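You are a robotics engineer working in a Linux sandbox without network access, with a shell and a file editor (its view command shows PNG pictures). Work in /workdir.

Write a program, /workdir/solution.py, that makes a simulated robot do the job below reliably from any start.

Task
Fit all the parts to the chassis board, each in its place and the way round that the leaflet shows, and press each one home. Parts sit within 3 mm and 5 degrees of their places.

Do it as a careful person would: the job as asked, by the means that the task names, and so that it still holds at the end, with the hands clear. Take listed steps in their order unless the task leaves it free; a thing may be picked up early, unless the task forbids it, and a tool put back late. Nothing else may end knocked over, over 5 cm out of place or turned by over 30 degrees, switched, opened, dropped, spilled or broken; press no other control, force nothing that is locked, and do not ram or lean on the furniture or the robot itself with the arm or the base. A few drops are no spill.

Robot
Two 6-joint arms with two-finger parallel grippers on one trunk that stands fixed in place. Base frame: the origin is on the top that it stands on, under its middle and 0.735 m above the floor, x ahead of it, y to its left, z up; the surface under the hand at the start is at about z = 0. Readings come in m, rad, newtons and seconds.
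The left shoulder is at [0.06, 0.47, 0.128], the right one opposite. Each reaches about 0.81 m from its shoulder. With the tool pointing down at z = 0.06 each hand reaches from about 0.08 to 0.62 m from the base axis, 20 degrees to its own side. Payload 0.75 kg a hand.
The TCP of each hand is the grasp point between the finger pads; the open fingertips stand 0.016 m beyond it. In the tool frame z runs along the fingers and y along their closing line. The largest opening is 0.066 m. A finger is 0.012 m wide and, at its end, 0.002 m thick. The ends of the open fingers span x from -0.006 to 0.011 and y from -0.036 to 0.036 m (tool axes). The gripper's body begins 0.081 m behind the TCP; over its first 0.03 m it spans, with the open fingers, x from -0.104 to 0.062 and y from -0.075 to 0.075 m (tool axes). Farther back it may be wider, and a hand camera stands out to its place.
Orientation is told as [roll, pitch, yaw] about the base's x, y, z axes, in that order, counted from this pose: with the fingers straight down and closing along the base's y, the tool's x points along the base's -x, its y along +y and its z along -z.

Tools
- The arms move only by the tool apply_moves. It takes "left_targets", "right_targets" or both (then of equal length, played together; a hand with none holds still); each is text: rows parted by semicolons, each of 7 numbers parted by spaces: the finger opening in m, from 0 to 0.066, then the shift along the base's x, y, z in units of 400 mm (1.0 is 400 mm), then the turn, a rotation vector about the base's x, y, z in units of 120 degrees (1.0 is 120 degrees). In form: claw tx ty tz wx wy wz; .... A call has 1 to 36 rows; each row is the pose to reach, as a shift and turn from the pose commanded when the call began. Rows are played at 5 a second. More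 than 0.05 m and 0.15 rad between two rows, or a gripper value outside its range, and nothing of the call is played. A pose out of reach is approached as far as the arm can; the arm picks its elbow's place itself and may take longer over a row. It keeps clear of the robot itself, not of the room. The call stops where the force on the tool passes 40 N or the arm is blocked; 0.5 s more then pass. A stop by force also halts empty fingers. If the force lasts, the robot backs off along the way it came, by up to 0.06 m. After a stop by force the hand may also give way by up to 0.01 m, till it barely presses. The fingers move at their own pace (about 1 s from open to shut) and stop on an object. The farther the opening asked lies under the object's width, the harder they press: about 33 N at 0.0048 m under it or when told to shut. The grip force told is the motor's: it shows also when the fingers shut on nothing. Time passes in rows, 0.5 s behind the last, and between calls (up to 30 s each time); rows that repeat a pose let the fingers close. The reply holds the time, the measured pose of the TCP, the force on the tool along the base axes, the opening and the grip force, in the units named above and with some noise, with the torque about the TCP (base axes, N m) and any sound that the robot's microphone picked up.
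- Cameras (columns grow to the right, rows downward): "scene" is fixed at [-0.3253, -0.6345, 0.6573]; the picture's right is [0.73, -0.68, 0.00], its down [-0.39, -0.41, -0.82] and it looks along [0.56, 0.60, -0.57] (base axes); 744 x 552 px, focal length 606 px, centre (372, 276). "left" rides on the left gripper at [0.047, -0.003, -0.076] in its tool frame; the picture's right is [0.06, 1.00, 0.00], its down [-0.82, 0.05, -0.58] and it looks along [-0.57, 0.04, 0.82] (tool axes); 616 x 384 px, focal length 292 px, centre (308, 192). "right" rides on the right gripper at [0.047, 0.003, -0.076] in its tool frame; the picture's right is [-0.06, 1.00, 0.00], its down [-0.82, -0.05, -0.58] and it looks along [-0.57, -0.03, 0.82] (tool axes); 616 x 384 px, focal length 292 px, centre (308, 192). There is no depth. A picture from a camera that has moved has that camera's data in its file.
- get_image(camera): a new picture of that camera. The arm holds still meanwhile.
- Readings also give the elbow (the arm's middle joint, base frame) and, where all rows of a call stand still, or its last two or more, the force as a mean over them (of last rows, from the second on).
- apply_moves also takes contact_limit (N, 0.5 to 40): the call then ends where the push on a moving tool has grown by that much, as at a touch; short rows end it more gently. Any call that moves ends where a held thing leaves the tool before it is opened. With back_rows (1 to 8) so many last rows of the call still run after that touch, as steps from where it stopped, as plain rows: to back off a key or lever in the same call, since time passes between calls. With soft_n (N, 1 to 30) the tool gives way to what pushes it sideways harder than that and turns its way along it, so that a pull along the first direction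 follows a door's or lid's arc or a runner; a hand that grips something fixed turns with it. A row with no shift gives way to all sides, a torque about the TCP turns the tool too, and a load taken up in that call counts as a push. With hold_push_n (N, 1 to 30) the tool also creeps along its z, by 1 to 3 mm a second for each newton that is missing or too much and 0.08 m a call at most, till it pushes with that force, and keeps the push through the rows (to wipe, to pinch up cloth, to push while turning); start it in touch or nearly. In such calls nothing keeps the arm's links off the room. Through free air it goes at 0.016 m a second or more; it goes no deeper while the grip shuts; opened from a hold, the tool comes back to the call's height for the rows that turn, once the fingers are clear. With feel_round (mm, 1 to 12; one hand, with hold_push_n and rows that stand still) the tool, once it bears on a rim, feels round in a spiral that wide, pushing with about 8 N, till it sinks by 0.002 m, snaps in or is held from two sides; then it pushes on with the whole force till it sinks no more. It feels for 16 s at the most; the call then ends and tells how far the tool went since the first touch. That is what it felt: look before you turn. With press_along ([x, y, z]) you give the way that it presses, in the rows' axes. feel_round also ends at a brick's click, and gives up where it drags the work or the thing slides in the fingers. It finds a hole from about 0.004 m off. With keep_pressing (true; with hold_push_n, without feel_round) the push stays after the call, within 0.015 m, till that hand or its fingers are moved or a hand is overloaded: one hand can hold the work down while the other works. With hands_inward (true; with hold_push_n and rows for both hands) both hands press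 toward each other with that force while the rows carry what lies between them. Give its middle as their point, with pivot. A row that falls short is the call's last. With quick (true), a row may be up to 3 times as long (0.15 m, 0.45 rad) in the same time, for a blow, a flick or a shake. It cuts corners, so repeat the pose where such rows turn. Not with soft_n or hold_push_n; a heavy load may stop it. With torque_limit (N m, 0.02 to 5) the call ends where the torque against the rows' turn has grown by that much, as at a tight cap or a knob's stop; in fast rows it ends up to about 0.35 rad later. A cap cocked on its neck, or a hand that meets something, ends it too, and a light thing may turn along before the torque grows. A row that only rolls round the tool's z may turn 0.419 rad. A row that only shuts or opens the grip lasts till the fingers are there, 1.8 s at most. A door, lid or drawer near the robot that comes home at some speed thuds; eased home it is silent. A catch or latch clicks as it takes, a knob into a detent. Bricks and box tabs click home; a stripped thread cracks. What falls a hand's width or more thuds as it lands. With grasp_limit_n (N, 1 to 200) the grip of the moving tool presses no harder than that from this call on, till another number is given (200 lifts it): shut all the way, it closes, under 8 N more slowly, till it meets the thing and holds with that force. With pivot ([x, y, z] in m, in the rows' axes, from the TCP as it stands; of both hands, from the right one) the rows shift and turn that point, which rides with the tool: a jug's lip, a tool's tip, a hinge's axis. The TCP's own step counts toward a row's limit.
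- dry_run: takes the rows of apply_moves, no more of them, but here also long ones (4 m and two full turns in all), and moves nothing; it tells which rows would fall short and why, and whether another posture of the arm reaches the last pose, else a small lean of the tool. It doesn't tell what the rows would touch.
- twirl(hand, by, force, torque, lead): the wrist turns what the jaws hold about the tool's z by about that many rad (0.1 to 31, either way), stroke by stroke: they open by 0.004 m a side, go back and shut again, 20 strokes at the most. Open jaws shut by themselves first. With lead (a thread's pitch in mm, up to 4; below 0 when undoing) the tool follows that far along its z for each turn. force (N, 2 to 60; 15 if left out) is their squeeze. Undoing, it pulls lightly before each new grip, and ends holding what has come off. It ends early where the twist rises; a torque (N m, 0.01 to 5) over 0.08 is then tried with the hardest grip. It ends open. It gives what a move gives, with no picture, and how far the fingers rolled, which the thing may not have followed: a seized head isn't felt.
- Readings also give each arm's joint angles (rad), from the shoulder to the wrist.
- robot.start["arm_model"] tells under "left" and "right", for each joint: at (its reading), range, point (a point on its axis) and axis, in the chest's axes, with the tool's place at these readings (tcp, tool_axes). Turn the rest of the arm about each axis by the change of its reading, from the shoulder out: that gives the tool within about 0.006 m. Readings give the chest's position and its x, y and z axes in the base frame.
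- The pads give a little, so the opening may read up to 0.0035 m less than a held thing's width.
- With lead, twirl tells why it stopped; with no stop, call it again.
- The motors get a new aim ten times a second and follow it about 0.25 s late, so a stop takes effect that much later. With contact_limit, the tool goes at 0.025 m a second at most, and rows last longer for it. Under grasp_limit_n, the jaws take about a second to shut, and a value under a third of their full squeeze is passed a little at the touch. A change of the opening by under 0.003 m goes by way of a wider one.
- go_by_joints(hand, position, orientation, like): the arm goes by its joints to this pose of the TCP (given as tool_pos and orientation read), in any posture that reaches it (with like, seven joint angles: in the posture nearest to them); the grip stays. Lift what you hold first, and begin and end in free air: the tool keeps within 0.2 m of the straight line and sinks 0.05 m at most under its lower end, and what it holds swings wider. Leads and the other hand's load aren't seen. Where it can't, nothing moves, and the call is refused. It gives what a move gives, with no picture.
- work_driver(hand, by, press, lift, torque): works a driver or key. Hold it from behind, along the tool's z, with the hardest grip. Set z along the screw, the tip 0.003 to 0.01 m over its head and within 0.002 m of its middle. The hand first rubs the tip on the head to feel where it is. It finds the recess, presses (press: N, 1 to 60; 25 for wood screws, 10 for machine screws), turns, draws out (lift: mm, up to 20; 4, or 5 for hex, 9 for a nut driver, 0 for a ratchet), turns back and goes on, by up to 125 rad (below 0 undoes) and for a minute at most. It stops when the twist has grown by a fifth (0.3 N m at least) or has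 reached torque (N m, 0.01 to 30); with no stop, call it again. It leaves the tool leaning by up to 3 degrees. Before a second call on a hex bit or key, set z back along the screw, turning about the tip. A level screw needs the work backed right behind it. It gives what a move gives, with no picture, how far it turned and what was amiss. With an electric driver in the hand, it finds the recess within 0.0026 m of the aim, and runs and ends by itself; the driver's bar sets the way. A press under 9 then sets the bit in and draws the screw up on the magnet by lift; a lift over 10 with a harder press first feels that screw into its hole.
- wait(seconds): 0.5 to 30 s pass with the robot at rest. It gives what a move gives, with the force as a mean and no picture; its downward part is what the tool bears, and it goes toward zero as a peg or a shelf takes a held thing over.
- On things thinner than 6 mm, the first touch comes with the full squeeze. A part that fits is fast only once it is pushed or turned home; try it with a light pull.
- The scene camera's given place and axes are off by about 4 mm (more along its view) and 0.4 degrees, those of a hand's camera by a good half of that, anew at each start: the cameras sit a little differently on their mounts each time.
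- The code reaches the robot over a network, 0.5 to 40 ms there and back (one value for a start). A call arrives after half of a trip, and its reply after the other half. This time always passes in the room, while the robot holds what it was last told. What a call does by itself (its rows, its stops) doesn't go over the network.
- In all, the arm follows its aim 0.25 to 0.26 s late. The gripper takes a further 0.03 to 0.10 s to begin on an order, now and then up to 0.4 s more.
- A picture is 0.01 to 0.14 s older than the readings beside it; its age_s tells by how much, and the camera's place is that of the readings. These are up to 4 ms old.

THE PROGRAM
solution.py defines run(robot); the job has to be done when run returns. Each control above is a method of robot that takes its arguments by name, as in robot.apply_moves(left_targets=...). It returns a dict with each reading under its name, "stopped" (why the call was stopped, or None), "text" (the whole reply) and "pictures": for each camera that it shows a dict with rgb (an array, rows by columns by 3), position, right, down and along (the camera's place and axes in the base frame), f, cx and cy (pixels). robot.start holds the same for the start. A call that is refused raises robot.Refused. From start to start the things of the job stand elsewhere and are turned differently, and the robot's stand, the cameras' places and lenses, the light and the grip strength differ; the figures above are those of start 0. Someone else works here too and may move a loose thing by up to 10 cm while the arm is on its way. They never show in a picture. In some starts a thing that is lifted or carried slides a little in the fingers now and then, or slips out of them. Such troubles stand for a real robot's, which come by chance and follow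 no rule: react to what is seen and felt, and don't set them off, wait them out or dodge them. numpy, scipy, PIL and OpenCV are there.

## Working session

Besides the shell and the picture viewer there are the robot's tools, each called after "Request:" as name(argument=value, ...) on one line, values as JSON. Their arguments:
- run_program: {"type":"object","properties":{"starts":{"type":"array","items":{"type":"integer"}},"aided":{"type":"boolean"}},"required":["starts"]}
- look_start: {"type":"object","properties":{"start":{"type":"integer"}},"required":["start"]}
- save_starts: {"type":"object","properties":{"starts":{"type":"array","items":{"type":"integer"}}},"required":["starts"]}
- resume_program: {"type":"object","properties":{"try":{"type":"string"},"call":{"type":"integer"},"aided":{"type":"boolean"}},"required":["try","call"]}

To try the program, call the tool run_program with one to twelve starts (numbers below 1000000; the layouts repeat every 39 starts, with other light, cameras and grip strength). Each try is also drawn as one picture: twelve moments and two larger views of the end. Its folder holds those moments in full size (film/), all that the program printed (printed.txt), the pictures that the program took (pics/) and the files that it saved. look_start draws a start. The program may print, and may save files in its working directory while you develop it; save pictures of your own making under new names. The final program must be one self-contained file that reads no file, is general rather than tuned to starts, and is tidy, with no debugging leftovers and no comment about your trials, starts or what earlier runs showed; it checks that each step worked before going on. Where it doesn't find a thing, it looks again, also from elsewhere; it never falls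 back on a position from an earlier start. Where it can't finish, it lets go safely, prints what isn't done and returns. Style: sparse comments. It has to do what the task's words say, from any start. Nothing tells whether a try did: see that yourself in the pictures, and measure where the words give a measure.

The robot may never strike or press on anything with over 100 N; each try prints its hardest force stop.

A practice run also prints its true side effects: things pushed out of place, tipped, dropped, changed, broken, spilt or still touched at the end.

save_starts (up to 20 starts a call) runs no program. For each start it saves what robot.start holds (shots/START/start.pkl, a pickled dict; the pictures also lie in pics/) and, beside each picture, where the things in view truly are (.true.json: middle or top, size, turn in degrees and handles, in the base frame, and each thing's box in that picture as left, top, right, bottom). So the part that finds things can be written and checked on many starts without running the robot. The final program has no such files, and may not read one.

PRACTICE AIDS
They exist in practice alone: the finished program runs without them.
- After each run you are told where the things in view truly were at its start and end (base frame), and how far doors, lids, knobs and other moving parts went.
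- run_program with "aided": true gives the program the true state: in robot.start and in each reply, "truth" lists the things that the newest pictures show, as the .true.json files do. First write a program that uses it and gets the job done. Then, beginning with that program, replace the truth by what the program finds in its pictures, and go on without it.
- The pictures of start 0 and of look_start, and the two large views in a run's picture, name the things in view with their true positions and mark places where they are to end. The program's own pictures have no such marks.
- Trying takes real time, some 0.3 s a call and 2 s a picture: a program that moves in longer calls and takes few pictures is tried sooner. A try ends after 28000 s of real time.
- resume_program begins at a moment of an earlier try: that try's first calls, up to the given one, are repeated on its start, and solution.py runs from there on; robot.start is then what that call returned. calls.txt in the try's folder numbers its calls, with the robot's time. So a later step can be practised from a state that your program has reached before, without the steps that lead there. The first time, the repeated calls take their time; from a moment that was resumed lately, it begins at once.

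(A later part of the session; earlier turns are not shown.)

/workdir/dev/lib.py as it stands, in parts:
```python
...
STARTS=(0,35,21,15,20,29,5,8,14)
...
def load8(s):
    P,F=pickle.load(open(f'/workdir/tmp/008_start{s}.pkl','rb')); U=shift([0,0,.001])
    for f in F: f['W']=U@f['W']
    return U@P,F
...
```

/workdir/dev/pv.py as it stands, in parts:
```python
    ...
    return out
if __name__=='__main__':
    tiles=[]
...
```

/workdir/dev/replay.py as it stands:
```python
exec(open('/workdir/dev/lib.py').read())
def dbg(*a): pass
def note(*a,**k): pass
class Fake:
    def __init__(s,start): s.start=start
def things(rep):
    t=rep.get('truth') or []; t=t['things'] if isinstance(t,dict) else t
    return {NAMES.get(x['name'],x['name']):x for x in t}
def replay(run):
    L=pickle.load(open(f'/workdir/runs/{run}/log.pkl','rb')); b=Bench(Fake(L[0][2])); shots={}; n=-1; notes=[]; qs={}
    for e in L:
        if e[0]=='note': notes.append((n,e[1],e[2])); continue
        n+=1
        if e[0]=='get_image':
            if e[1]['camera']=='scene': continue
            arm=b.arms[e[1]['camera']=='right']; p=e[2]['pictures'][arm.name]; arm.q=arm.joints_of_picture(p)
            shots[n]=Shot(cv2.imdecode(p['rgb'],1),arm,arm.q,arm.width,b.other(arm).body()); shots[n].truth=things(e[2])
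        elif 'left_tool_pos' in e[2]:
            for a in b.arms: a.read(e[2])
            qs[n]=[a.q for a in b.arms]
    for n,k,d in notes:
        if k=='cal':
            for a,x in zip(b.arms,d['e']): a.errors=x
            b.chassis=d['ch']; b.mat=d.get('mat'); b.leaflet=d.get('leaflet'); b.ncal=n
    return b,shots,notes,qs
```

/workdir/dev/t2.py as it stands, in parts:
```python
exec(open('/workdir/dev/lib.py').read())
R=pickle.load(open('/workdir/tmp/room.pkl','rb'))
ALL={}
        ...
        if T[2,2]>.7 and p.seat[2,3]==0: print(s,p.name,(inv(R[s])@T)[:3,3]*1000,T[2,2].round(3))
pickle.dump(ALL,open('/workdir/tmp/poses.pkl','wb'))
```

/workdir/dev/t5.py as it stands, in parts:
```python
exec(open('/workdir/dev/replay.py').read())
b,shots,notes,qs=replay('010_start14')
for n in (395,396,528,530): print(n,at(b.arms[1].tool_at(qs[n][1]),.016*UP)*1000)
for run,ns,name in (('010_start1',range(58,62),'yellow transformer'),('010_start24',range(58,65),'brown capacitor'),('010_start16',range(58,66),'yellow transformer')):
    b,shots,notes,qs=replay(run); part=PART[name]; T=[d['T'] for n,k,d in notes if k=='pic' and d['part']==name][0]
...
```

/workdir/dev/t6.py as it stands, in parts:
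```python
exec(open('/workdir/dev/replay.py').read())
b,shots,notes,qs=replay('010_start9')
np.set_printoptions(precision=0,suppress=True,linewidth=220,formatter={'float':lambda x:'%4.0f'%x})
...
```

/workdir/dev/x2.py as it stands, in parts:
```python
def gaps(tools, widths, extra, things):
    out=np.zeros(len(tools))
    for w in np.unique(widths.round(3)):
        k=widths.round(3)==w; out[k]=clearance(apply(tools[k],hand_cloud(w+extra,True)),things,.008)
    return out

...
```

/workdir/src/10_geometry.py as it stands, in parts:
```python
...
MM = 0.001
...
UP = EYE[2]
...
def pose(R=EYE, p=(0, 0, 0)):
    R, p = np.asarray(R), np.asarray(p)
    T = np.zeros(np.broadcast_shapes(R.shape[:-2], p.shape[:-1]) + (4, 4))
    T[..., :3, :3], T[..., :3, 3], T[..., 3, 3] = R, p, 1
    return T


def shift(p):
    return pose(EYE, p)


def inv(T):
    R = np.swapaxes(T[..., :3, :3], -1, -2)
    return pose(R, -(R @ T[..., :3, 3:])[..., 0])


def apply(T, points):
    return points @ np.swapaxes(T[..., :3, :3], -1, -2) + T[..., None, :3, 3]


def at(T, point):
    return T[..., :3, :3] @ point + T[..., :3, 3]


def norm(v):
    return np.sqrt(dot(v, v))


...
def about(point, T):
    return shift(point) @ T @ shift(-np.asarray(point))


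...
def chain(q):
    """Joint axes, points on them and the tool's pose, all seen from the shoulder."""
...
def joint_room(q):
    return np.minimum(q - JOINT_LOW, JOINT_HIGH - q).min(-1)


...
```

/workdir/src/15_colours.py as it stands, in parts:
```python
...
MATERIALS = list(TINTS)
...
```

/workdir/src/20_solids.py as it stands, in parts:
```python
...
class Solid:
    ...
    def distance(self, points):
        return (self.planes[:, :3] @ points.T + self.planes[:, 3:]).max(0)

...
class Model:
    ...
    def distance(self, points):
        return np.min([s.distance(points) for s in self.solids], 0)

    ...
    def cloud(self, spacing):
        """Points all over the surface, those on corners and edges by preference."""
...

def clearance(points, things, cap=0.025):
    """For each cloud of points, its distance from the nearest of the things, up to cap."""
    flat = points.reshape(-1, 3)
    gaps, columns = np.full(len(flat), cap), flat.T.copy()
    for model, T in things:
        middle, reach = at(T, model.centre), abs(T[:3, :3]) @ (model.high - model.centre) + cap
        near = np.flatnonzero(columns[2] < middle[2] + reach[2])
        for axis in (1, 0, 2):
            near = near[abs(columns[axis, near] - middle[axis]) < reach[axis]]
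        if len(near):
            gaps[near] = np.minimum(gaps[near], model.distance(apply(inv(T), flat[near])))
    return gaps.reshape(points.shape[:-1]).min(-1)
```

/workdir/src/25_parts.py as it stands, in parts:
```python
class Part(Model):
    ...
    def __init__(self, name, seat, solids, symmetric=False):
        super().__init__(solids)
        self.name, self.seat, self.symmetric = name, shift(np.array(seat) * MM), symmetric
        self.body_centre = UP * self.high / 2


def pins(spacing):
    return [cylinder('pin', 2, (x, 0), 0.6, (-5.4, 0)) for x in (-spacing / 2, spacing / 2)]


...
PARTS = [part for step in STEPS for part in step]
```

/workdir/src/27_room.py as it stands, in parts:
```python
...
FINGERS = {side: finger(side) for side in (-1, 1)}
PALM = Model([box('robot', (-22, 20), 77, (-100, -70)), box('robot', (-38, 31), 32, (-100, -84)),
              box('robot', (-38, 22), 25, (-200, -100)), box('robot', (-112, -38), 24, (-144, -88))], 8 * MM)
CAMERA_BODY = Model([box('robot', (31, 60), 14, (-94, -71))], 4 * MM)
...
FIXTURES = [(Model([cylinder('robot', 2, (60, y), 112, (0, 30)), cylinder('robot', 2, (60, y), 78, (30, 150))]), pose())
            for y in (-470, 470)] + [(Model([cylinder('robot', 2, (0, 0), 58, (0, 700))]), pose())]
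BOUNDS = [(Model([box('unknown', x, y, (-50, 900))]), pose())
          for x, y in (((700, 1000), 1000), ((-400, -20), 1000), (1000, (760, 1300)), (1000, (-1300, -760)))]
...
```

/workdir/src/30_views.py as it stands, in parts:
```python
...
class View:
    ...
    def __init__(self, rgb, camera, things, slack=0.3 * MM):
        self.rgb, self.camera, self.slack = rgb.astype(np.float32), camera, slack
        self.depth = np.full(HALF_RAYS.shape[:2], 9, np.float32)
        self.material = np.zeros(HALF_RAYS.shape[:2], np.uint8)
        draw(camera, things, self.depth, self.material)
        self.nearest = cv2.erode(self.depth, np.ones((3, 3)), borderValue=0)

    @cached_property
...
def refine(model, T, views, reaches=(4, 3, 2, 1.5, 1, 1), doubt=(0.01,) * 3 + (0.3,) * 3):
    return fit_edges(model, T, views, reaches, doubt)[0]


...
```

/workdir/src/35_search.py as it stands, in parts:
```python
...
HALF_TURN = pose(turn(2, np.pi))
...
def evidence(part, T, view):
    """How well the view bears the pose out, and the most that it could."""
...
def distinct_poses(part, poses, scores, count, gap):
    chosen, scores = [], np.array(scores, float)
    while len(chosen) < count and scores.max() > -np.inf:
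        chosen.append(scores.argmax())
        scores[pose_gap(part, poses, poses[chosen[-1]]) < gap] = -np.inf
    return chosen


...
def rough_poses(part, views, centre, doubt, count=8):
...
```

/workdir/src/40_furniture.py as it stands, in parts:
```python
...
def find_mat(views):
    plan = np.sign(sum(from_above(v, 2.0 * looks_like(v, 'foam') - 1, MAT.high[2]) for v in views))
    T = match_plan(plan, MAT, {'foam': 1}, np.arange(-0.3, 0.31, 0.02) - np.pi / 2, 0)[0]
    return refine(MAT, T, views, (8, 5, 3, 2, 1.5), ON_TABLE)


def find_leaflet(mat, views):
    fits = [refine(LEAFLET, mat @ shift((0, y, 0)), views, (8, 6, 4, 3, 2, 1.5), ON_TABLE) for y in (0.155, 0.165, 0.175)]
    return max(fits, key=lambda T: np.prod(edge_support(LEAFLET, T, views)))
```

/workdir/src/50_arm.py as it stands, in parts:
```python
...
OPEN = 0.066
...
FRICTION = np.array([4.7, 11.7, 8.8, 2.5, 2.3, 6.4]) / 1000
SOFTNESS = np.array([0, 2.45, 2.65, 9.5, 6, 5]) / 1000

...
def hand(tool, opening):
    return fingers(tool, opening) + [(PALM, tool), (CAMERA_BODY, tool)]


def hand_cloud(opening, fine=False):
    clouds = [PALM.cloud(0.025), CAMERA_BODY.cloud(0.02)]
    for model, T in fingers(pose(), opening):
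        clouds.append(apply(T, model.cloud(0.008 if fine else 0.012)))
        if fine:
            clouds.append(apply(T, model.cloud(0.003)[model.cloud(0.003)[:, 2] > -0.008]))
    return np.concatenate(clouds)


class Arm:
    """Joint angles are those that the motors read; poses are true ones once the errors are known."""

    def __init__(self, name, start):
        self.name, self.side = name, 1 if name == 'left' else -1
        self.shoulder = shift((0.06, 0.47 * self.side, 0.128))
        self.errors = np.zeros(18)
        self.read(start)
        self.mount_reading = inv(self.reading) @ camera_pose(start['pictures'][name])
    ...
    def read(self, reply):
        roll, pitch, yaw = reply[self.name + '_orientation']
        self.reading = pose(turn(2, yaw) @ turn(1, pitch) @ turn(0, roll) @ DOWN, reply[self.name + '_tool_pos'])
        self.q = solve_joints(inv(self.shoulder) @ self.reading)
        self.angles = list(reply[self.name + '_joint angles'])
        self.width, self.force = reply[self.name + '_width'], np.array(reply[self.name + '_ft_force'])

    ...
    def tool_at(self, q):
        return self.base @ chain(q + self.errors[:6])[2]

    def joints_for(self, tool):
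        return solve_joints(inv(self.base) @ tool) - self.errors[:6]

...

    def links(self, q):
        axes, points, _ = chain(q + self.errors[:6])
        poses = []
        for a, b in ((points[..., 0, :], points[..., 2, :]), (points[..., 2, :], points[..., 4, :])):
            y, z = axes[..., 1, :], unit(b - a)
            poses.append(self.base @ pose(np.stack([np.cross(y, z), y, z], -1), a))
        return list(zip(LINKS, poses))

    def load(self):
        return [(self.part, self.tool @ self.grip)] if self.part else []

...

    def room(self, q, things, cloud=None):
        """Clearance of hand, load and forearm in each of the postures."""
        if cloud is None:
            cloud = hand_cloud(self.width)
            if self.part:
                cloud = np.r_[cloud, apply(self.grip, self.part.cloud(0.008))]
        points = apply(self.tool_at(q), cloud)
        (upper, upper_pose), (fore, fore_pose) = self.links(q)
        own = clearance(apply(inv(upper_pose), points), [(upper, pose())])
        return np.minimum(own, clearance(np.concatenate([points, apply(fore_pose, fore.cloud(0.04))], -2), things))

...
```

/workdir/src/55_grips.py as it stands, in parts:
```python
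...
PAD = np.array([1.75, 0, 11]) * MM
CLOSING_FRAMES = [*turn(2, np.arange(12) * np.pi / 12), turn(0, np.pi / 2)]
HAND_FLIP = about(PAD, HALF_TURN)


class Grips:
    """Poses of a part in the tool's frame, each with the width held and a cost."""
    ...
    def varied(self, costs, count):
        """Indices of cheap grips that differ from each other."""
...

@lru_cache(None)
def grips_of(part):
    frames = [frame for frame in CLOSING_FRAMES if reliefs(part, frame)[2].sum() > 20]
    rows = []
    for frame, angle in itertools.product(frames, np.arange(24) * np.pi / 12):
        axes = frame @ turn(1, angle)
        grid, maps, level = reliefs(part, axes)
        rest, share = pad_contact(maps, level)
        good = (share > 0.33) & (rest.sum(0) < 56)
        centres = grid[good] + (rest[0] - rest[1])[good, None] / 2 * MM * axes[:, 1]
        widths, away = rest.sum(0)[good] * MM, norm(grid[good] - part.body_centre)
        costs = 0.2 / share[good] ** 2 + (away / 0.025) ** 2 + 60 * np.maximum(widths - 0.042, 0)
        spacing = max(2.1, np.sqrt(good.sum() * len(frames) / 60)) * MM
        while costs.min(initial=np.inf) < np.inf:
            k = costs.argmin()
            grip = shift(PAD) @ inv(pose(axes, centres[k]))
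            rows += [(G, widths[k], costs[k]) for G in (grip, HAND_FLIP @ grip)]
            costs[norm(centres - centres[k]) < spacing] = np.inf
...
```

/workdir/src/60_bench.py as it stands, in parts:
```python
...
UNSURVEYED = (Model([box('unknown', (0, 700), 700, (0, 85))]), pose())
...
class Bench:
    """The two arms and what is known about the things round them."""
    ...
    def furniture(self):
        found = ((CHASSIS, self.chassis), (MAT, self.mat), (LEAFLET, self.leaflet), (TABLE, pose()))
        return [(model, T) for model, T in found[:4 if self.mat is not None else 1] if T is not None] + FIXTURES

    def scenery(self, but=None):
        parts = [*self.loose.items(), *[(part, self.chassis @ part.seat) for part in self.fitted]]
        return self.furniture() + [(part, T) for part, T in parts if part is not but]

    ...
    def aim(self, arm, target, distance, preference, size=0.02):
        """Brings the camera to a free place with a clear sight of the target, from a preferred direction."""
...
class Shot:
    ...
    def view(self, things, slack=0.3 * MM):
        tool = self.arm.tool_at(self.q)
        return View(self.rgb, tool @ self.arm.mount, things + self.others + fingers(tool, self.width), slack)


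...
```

```bash
cd /workdir; cat > dev/t7.py <<'E'
exec(open('/workdir/dev/replay.py').read())
b,shots,notes,qs=replay('010_start1')
for a,q in zip(b.arms,qs[60]): a.q=q; a.width=.066
S=[s for n,s in shots.items() if n<=b.ncal]
b.mat = find_mat([shot.view(b.furniture()) for shot in S]); b.leaflet = find_leaflet(b.mat, [shot.view(b.furniture()) for shot in S]); b.keep_out=[UNSURVEYED]
b.follow=lambda arm,p:print('follow',len(p))
c=np.array([.298,-.4,.019]); used=[]
for k in range(3):
    t=time.time(); print(b.aim(b.arms[1],c,.13,lambda l:1.0*l[:,2]-sum(2*np.exp(-(norm(l-u)/.7)**2) for u in used)),time.time()-t); used.append(UP)
E
python3 dev/t7.py; sed -n 56,66p runs/010_start1/calls.txt | cut -c1-150
```

```text
follow 2
True 0.07489204406738281
False 0.02681446075439453
False 0.030256986618041992
56 134.5 s apply_moves
57 134.6 s get_image
58 140.2 s apply_moves
59 143.8 s apply_moves
60 145.1 s apply_moves
61 145.1 s get_image
62 149.8 s apply_moves
63 151.3 s apply_moves
64 152.1 s apply_moves
65 152.1 s get_image
66 153.7 s apply_moves
```

```bash
cd /workdir; cat > dev/t8.py <<'E'
exec(open('/workdir/dev/replay.py').read())
# stiffness from the force readings; self-collision case
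for run in ('010_start9','010_start38','010_start16'):
    b,shots,notes,qs=replay(run); L=[e for e in pickle.load(open(f'/workdir/runs/{run}/log.pkl','rb')) if e[0]!='note']
    R={'left':[],'right':[]}; prev={}
    for n,k,d in notes:
        if k!='glide': continue
        a=b.arms[d['arm']=='right']; i=int(d['arm']=='right')
        if a.name in prev and not L[n][2]['stopped']:
            g=a.joints_for(d['goal']); h=d['heading']; q=qs[n][i]; e=g+(prev[a.name]*[1-h,1+h]).mean(0)-q
            ax,pt,T=chain(q); tau=-(np.cross(ax,T[:3,3]-pt)@L[n][2][a.name+'_ft_force']+ax@L[n][2][a.name+'_moment']); R[a.name].append((e,tau))
        prev[a.name]=d['lead']
    for k,r in R.items():
        if len(r)>30:
            r=np.array(r); print(run,k,[('%.0f'%(r[:,1,j].std()/r[:,0,j].std()),'%.2f'%np.corrcoef(r[:,0,j],r[:,1,j])[0,1]) for j in range(6)])
b,shots,notes,qs=replay('010_start1'); a=b.arms[0]
for n in (106,120):
    q=qs[n][0]; a.errors*=0; pts=apply(a.tool_at(q),np.r_[PALM.cloud(.008),CAMERA_BODY.cloud(.005)]); print(q,a.tool_at(q)[:3])
    for m,T in FIXTURES+a.links(q)[:1]:
        d=m.distance(apply(inv(T),pts)); print('  ',d.min().round(3),pts[d.argmin()],apply(inv(a.tool_at(q)),pts)[d.argmin()])
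E
python3 dev/t8.py; cat dev/ov.py; cd dev; python3 ov.py 12 'flyback transformer'
```

```text
010_start9 right [('97', '0.30'), ('153', '0.80'), ('171', '0.68'), ('43', '0.38'), ('162', '0.25'), ('9', '0.48')]
010_start38 left [('96', '0.63'), ('183', '0.84'), ('169', '0.68'), ('62', '0.93'), ('117', '0.52'), ('16', '0.64')]
010_start38 right [('90', '0.41'), ('164', '0.56'), ('184', '0.70'), ('36', '0.33'), ('200', '-0.04'), ('11', '0.56')]
010_start16 left [('133', '0.49'), ('183', '0.88'), ('154', '0.89'), ('42', '0.20'), ('112', '0.48'), ('8', '0.28')]
010_start16 right [('85', '0.47'), ('182', '0.79'), ('229', '0.71'), ('39', '0.09'), ('258', '0.18'), ('9', '0.76')]
[ 0.026 -0.212  0.853 -0.078  1.482  0.519] [[-0.775  0.359 -0.52   0.192]
 [ 0.469  0.879 -0.092  0.458]
 [ 0.424 -0.315 -0.849  0.085]]
   0.756 [0.217 0.386 0.159] [-0.022 -0.077 -0.07 ]
   0.04 [0.177 0.48  0.175] [ 0.06  -0.014 -0.071]
   0.385 [0.217 0.386 0.159] [-0.022 -0.077 -0.07 ]
   0.083 [0.177 0.48  0.175] [ 0.06  -0.014 -0.071]
[ 0.57  -0.62   1.304 -0.852  1.075  1.962] [[-0.49   0.794  0.36   0.222]
 [ 0.571  0.604 -0.556  0.416]
 [-0.659 -0.067 -0.749  0.068]]
   0.758 [0.226 0.387 0.209] [-0.112 -0.024 -0.088]
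   -0.014 [0.115 0.437 0.134] [ 0.02  -0.077 -0.1  ]
   0.364 [0.146 0.396 0.14 ] [-0.022 -0.077 -0.07 ]
   0.011 [0.124 0.444 0.134] [ 0.02  -0.065 -0.1  ]
from lib import *
ims=[]; nv=int(sys.argv[1])
for a in sys.argv[2:]:
    for f in sorted(glob.glob(f'../tmp/inst/*{a}*.pkl')):
        n,s=os.path.basename(f)[:-4].split('_'); part=PART[n]; T,V=pickle.load(open(f,'rb'))
        for v in V[-nv:]:
            im=crop(v.rgb,v.camera,at(T,part.centre),part.radius*2.2,260,[(part,T)]); cv2.putText(im,s,(3,14),0,.5,(255,255,0)); ims.append(im)
mont(ims,'../tmp/m.png',7)
```

View /workdir/tmp/m.png

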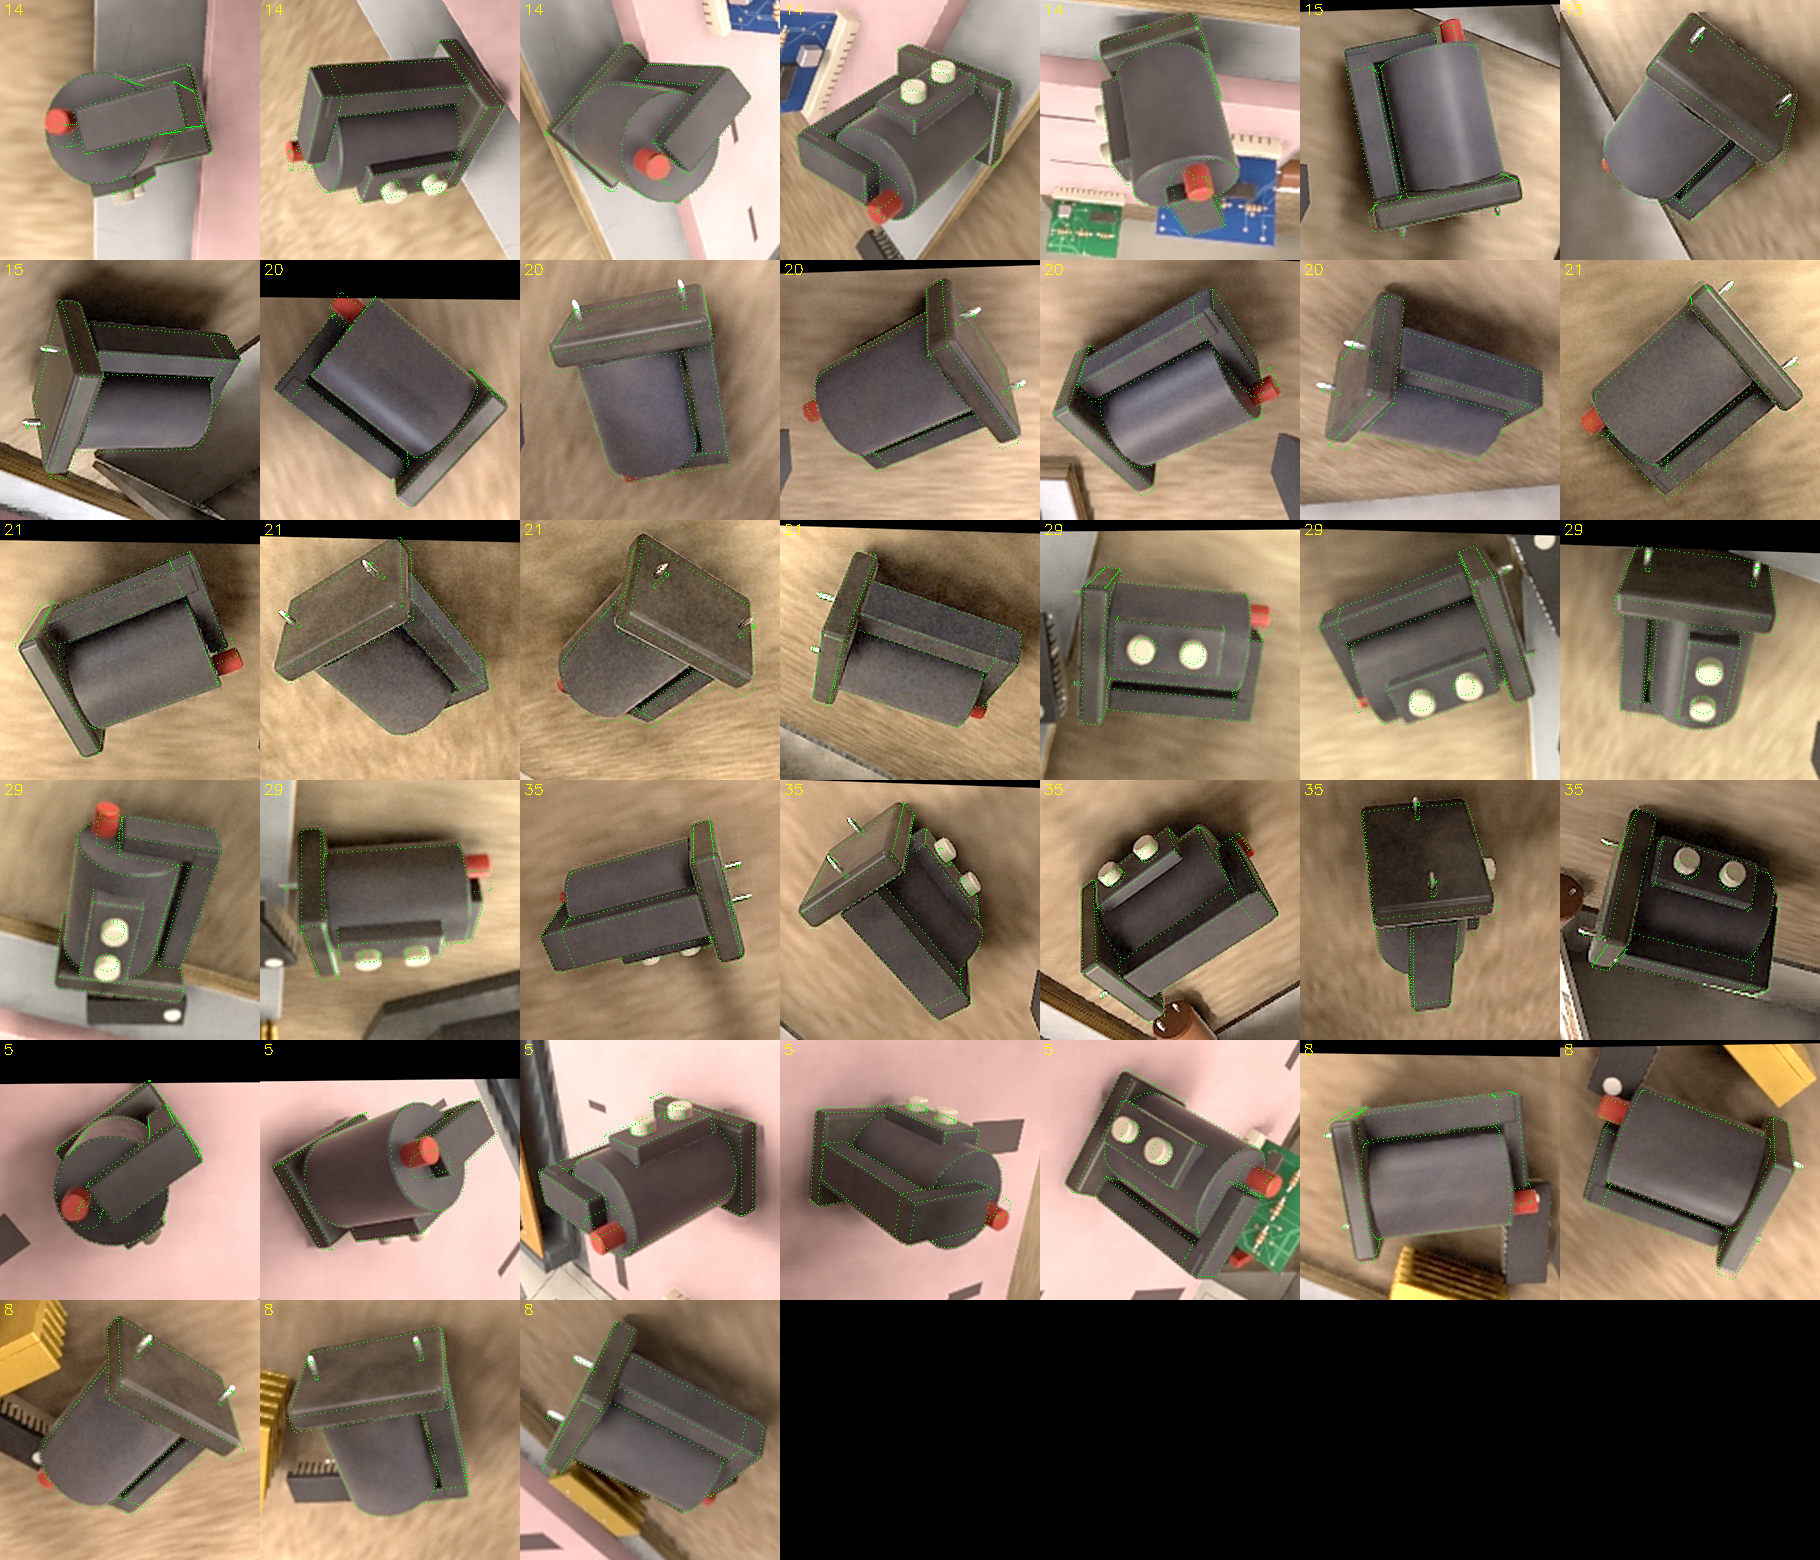

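```bash
cd /workdir
cat > dev/t8.py <<'E'
exec(open('/workdir/dev/replay.py').read())
R=[]
for run in ('010_start9','010_start38','010_start16','010_start1','010_start14'):
    b,shots,notes,qs=replay(run); L=[e for e in pickle.load(open(f'/workdir/runs/{run}/log.pkl','rb')) if e[0]!='note']; prev={}; r=[]
    for n,k,d in notes:
        if k!='glide': continue
        a=b.arms[d['arm']=='right']; i=int(d['arm']=='right')
        if a.name in prev and not L[n][2]['stopped'] and L[n][2][a.name+'_ft_force'][2]>9:
            g=a.joints_for(d['goal']); h=d['heading']; q=qs[n][i]; e=g+(prev[a.name]*[1-h,1+h]).mean(0)-q
            ax,pt,T=chain(q); tau=-(np.cross(ax,T[:3,3]-pt)@L[n][2][a.name+'_ft_force']+ax@L[n][2][a.name+'_moment']); r.append((e,tau))
        prev[a.name]=d['lead']
    r=np.array(r); print(run,len(r),(r[:,0]*r[:,1]).sum(0)/(r[:,0]**2).sum(0),(r[:,1]**2).sum(0)/(r[:,0]*r[:,1]).sum(0))
E
python3 dev/t8.py
```

```text
010_start9 12 [ 51.013 208.192 298.509  41.555  98.412   2.502] [138.706 209.732 371.279  45.497 114.014  89.835]
010_start38 67 [ 66.953 203.666 226.932  62.809  62.55   13.356] [119.969 210.061 362.552  64.973 152.473  39.632]
010_start16 15 [ 95.699 228.495 252.15   47.677  76.893  21.604] [123.708 230.706 268.762  53.075  95.825  31.833]
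010_start1 22 [ 76.582 229.69  186.38   49.207  83.812  12.43 ] [169.305 234.736 207.63   51.905 154.664  27.107]
010_start14 24 [ 42.124 169.395 186.727  18.96   75.831  10.74 ] [137.045 194.528 299.958  90.977  92.607  27.913]
```

```bash
cd /workdir; python3 - <<'E'
s=open('src/20_solids.py').read()
s=s.replace('''def clearance(points, things, cap=0.025):
    """For each cloud of points, its distance from the nearest of the things, up to cap."""''','''def clearance(points, things, cap=0.025, margins=0):
    """For each cloud of points, its distance from the nearest of the things, up to cap, less the margins."""''')
s=s.replace("return gaps.reshape(points.shape[:-1]).min(-1)","return (gaps.reshape(points.shape[:-1]) - margins).min(-1)")
open('src/20_solids.py','w').write(s)

s=open('src/25_parts.py').read()
s=s.replace("""        self.body_centre = UP * self.high / 2
""","""        self.body_centre, self.pinned = UP * self.high / 2, seat[2] == 0
""")
open('src/25_parts.py','w').write(s)

s=open('src/30_views.py').read()
s=s.replace("""        self.nearest = cv2.erode(self.depth, np.ones((3, 3)), borderValue=0)
""","""        hiding = self.depth - np.float32(0.005) * (self.material == MATERIALS.index('robot'))
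        self.nearest = cv2.erode(hiding, np.ones((3, 3)), borderValue=0)
""")
open('src/30_views.py','w').write(s)

s=open('src/35_search.py').read()
s+='''

def recognise(part, views, centre, doubt, hints=()):
    """The part's likeliest pose, the share of the evidence that it has and its lead over other poses."""
    poses = np.array([refine(part, T, views, (3, 2, 1.5)) for T in (*rough_poses(part, views, centre, doubt, 6)[0], *hints)])
    scores, most = np.mean([[evidence(part, T, view) for T in poses] for view in views], 0).T
    best, *rivals = distinct_poses(part, poses, scores, 2, 0.5)
    lead = scores[best] - scores[rivals].max(initial=0)
    return refine(part, poses[best], views, (1.5, 1, 1)), scores[best] / (most[best] + 0.1), lead
'''
open('src/35_search.py','w').write(s)

s=open('src/50_arm.py').read()
a=s.index('def hand_cloud'); b=s.index('class Arm')
s=s[:a]+'''@lru_cache(None)
def hand_points(spacing):
    """Points on the shut hand, densest at the fingertips, and the way each goes as it opens."""
    clouds = [(PALM.cloud(max(0.018, 2 * spacing)), 0), (CAMERA_BODY.cloud(2 * spacing), 0)]
    for side, model in FINGERS.items():
        for scale, low, high in ((0.6, -0.008, 1), (1, -0.04, -0.008), (1.6, -1, -0.04)):
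            points = model.cloud(scale * spacing)
            clouds.append((points[(points[:, 2] > low) & (points[:, 2] <= high)], side))
    return np.concatenate([c for c, _ in clouds]), np.concatenate([0 * c + (0, side / 2, 0) for c, side in clouds])


def hand_cloud(opening, spacing=0.012):
    points, ways = hand_points(spacing)
    return points + np.minimum(opening, OPEN)[..., None, None] * ways


'''+s[b:]
s=s.replace("SOFTNESS = ","STIFFNESS = np.array([90, 215, 240, 50, 95, 15])\nSOFTNESS = ")
s=s.replace("""    def links(self, q):""","""    def strain(self, force, point):
        \"\"\"How far the joints' commands must lie ahead of them to push with this force at this point.\"\"\"
        axes, points, tool = chain(self.q + self.errors[:6])
        return np.cross(axes, at(tool, point) - points) @ force / STIFFNESS

    def links(self, q):""")
s=s.replace("""        if cloud is None:
            cloud = hand_cloud(self.width)
            if self.part:
                cloud = np.r_[cloud, apply(self.grip, self.part.cloud(0.008))]
""","""        cloud = hand_cloud(max(self.width, self.opening))
        if self.part:
            cloud = np.r_[cloud, apply(self.grip, self.part.cloud(0.008))]
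""").replace("def room(self, q, things, cloud=None):","def room(self, q, things):")
open('src/50_arm.py','w').write(s)

s=open('src/55_grips.py').read()
s+='''

def hand_gaps(tools, openings, things, spacing=0.005):
    """The room that the hand has in each pose, beyond a margin that grows from its fingertips back."""
    margins = 0.06 * (0.016 - hand_points(spacing)[0][:, 2])
    return np.concatenate([[]] + [
        clearance(apply(tools[k:k + 200], hand_cloud(openings[k:k + 200], spacing)), things, 0.02, margins)
        for k in range(0, len(tools), 200)])


def tightness(gaps):
    return np.where(gaps > 0.2 * MM, (np.maximum(2.5 - gaps / MM, 0) / 1.3) ** 2, np.inf)


def reach_cost(arm, tools):
    ways = (tools, tools @ shift(-0.035 * UP), shift(0.035 * UP) @ tools)
    room = np.min([joint_room(arm.joints_for(T)) for T in ways], 0)
    return np.where(room > 0.04, 5 * np.maximum(0.25 - room, 0), np.inf)


def placed_costs(arm, grips, T, costs, spare, things):
    """Adds to the costs what it takes to have each grip on the part at T, with the fingers open by spare."""
    tools = T @ inv(grips.poses)
    costs = costs + reach_cost(arm, tools)
    k = np.flatnonzero(costs < np.inf)
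    k = k[hand_gaps(tools[k], grips.widths[k] + spare, things, 0.02) > 0]
    k = k[np.argsort(costs[k])[:500]]
    result = np.full(len(grips), np.inf)
    if len(k):
        upper, (fore, fore_pose) = arm.links(arm.joints_for(tools[k]))
        bulk = apply(tools[k], PALM.cloud(0.024)), apply(tools[k] @ shift(-0.035 * UP), PALM.cloud(0.024))
        bulk = np.concatenate(bulk, 1)
        room = np.min([clearance(apply(fore_pose, fore.cloud(0.04)), things), clearance(bulk, FIXTURES),
                       clearance(apply(inv(upper[1]), bulk), [(upper[0], pose())])], 0)
        k = k[room > 0.02]
        result[k] = costs[k] + tightness(hand_gaps(tools[k], grips.widths[k] + spare, things))
    return result


def pick_costs(arm, grips, T, spare, things):
    upward = grips.poses[:, :3, :3] @ T[2, :3]
    costs = grips.costs + 1.5 * (1 + upward[:, 2]) + 3 * upward[:, 1] ** 2
    return placed_costs(arm, grips, T, np.where(upward[:, 2] < 0, costs, np.inf), spare, things)


def seat_costs(arm, part, grips, seat, things):
    """Pressing is safest with an upright hand that holds the part low, over its middle and across its pins."""
    pads, upward = at(inv(grips.poses), PAD), grips.poses[:, :3, 2]
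    costs = (1.5 * grips.costs + 4 * (1 + upward[:, 2]) + (norm(pads[:, :2]) / (0.25 * part.radius)) ** 2
             + (pads[:, 2] / 0.04) ** 2 + 0.7 * abs(grips.poses[:, 1, 0]) * part.pinned)
    return placed_costs(arm, grips, seat, np.where(upward[:, 2] < -0.4, costs, np.inf), 0.004, things)


def passing_costs(givers, takers, limits):
    """For each pair of grips, what it costs to have both on the part at once; dearer ones than limits are left out."""
    costs = np.full((len(givers), len(takers)), np.inf)
    for row, grip, width, limit in zip(costs, givers.poses, givers.widths, limits + 0 * costs.clip(0, 1)):
        tools, giver = grip @ inv(takers.poses), hand(pose(), width + 0.005)
        least = PASSING + 2 * np.maximum(tools[:, 2, 2] + 0.3, 0)
        k = np.flatnonzero((tools[:, 2, 2] < 0.3) & (least < limit))
        k = k[hand_gaps(tools[k], takers.widths[k] + 0.008, giver, 0.02) > 0]
        row[k] = least[k] + tightness(hand_gaps(tools[k], takers.widths[k] + 0.008, giver))
    return costs


class Plan:
    """Weighs the ways in which a part can go from hand to hand and into its seat."""

    def __init__(self, arms, part, chassis, things):
        self.arms, self.part, self.things, self.grips = arms, part, things, grips_of(part)
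        self.seats = [chassis @ part.seat @ twin for twin in (pose(), HALF_TURN)[:1 + part.symmetric]]
        self.final = {arm: self.seating(arm, self.grips).min(0) for arm in arms}

    def seating(self, arm, grips):
        return np.array([seat_costs(arm, self.part, grips, seat, self.things) for seat in self.seats])

    def onward(self, arm, held, spent, limit):
        """The cheapest way under limit from one of the held grips: cost, which one, and the taker's grip."""
        best = limit, None, None
        other = self.arms[arm is self.arms[0]]
        takers = self.grips.varied(self.final[other], 70)
        ahead = self.final[other][takers]
        for passes in (1, 2):
            if passes == 2:
                last = self.grips.varied(self.final[arm], 30)
                slack = best[0] - spent.min(initial=np.inf) - PASSING - self.final[arm][last]
                takers = self.grips.varied(self.grips.costs, 250 if (slack > PASSING).any() else 0)
                ahead = self.grips.costs[takers, None]
                ahead = ahead + passing_costs(self.grips[last], self.grips[takers], (slack - ahead).T).T + self.final[arm][last]
                ahead = ahead.min(1, initial=np.inf)
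            known = spent[:, None] + ahead
            total = known + passing_costs(held, self.grips[takers], best[0] - known)
            if total.min(initial=np.inf) < best[0]:
                i, j = np.unravel_index(total.argmin(), total.shape)
                best = total[i, j], i, takers[j]
        return best

    def pick(self, T, things, shunned):
        """The cheapest way to take the part from T: cost, arm, grip and the fingers' spare opening."""
        best, options = (40, None, None, None), []
        for arm in self.arms:
            costs = np.array([pick_costs(arm, self.grips, T, spare, things) + extra for spare, extra in SPARES])
            options.append((arm, costs.min(0) + shunned(arm, T @ inv(self.grips.poses)), costs.argmin(0)))
        for arm, costs, spares in options:
            k = (costs + self.final[arm]).argmin()
            if costs[k] + self.final[arm][k] < best[0]:
                best = costs[k] + self.final[arm][k], arm, k, SPARES[spares[k]][0]
        for arm, costs, spares in sorted(options, key=lambda option: option[1].min()):
            first = self.grips.varied(costs, 50)
            cost, i, _ = self.onward(arm, self.grips[first], costs[first], best[0])
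            if i is not None:
                best = cost, arm, first[i], SPARES[spares[first[i]]][0]
        return best
'''
s=s.replace("HAND_FLIP = about(PAD, HALF_TURN)\n","HAND_FLIP = about(PAD, HALF_TURN)\nPASSING = 2.5\nSPARES = ((0.014, 0), (0.006, 1.5))\n")
open('src/55_grips.py','w').write(s)
E
cat > dev/t9.py <<'E'
exec(open('/workdir/dev/replay.py').read())
from multiprocessing import Pool
ALL=pickle.load(open('/workdir/tmp/poses.pkl','rb')); R=pickle.load(open('/workdir/tmp/room.pkl','rb'))
if not os.path.exists('/workdir/tmp/chassis.pkl'): pickle.dump({s:load8(s)[0] for s in STARTS},open('/workdir/tmp/chassis.pkl','wb'))
CH=pickle.load(open('/workdir/tmp/chassis.pkl','rb'))
def job(part):
    out=part.name[:14].ljust(14); tt=[]
    for s in STARTS[1:]:
        b=Bench(Fake(pickle.load(open(f'/workdir/shots/{s}/start.pkl','rb')))); b.chassis=CH[s]; b.mat=R[s]; b.leaflet=R[s]@shift([0,.163,0]); b.keep_out=[]
        i=PARTS.index(part); b.fitted=PARTS[:i]; b.loose={p:ALL[s][p.name] for p in PARTS[i:] if p.name in ALL[s]}
        if part not in b.loose: out+=' '*22; continue
        t=time.time(); th=b.scenery(part)+BOUNDS; plan=Plan(b.arms,part,b.chassis,th); c,arm,k,sp=plan.pick(b.loose[part],th,lambda a,T:0); tt.append(time.time()-t); g=plan.grips
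        if arm is None: out+=(' NONE(%s %s)'%([int((plan.final[a]<99).sum()) for a in b.arms],[int((pick_costs(a,g,b.loose[part],.006,th)<99).sum()) for a in b.arms])).replace(', ',',').ljust(22); continue
        txt='%s%.0f'%(arm.name[0],np.degrees(np.arccos(-(g.poses[k,:3,:3]@b.loose[part][2,:3])[2])))+('!' if sp<.01 else '')
        for _ in range(4):
            _,i,j=plan.onward(arm,g[[k]],np.zeros(1),min(40,plan.final[arm][k]))
            if i is None: break
            arm=b.other(arm); k=j; txt+='>'
        out+=(' %4.1f %s%s%s%.0f'%(c,txt,arm.name[0],'xyz'[abs(g.poses[k,1,:3]).argmax()],np.degrees(np.arccos(-g.poses[k,2,2].clip(-1,1))))).ljust(22)
    return out+' t%.0f'%max(tt)
if __name__=='__main__':
    print(STARTS[1:])
    for l in Pool(2).imap(job,PARTS): print(l,flush=True)
E
timeout 570 python3 dev/t9.py
```

```text
(35, 21, 15, 20, 29, 5, 8, 14)multiprocessing.pool.RemoteTraceback: 
"""
Traceback (most recent call last):
  File "/workdir/dev/t9.py", line 10, in job
    i=PARTS.index(part); b.fitted=PARTS[:i]; b.loose={p:ALL[s][p.name] for p in PARTS[i:] if p.name in ALL[s]}
ValueError: <__main__.Part object at 0x7fe109c7cc50> is not in list
"""

The above exception was the direct cause of the following exception:

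Traceback (most recent call last):
  File "/workdir/dev/t9.py", line 23, in <module>
    for l in Pool(2).imap(job,PARTS): print(l,flush=True)
             ~~~~~~~~~~~~^^^^^^^^^^^
ValueError: <__main__.Part object at 0x7fe109c7cc50> is not in list
```

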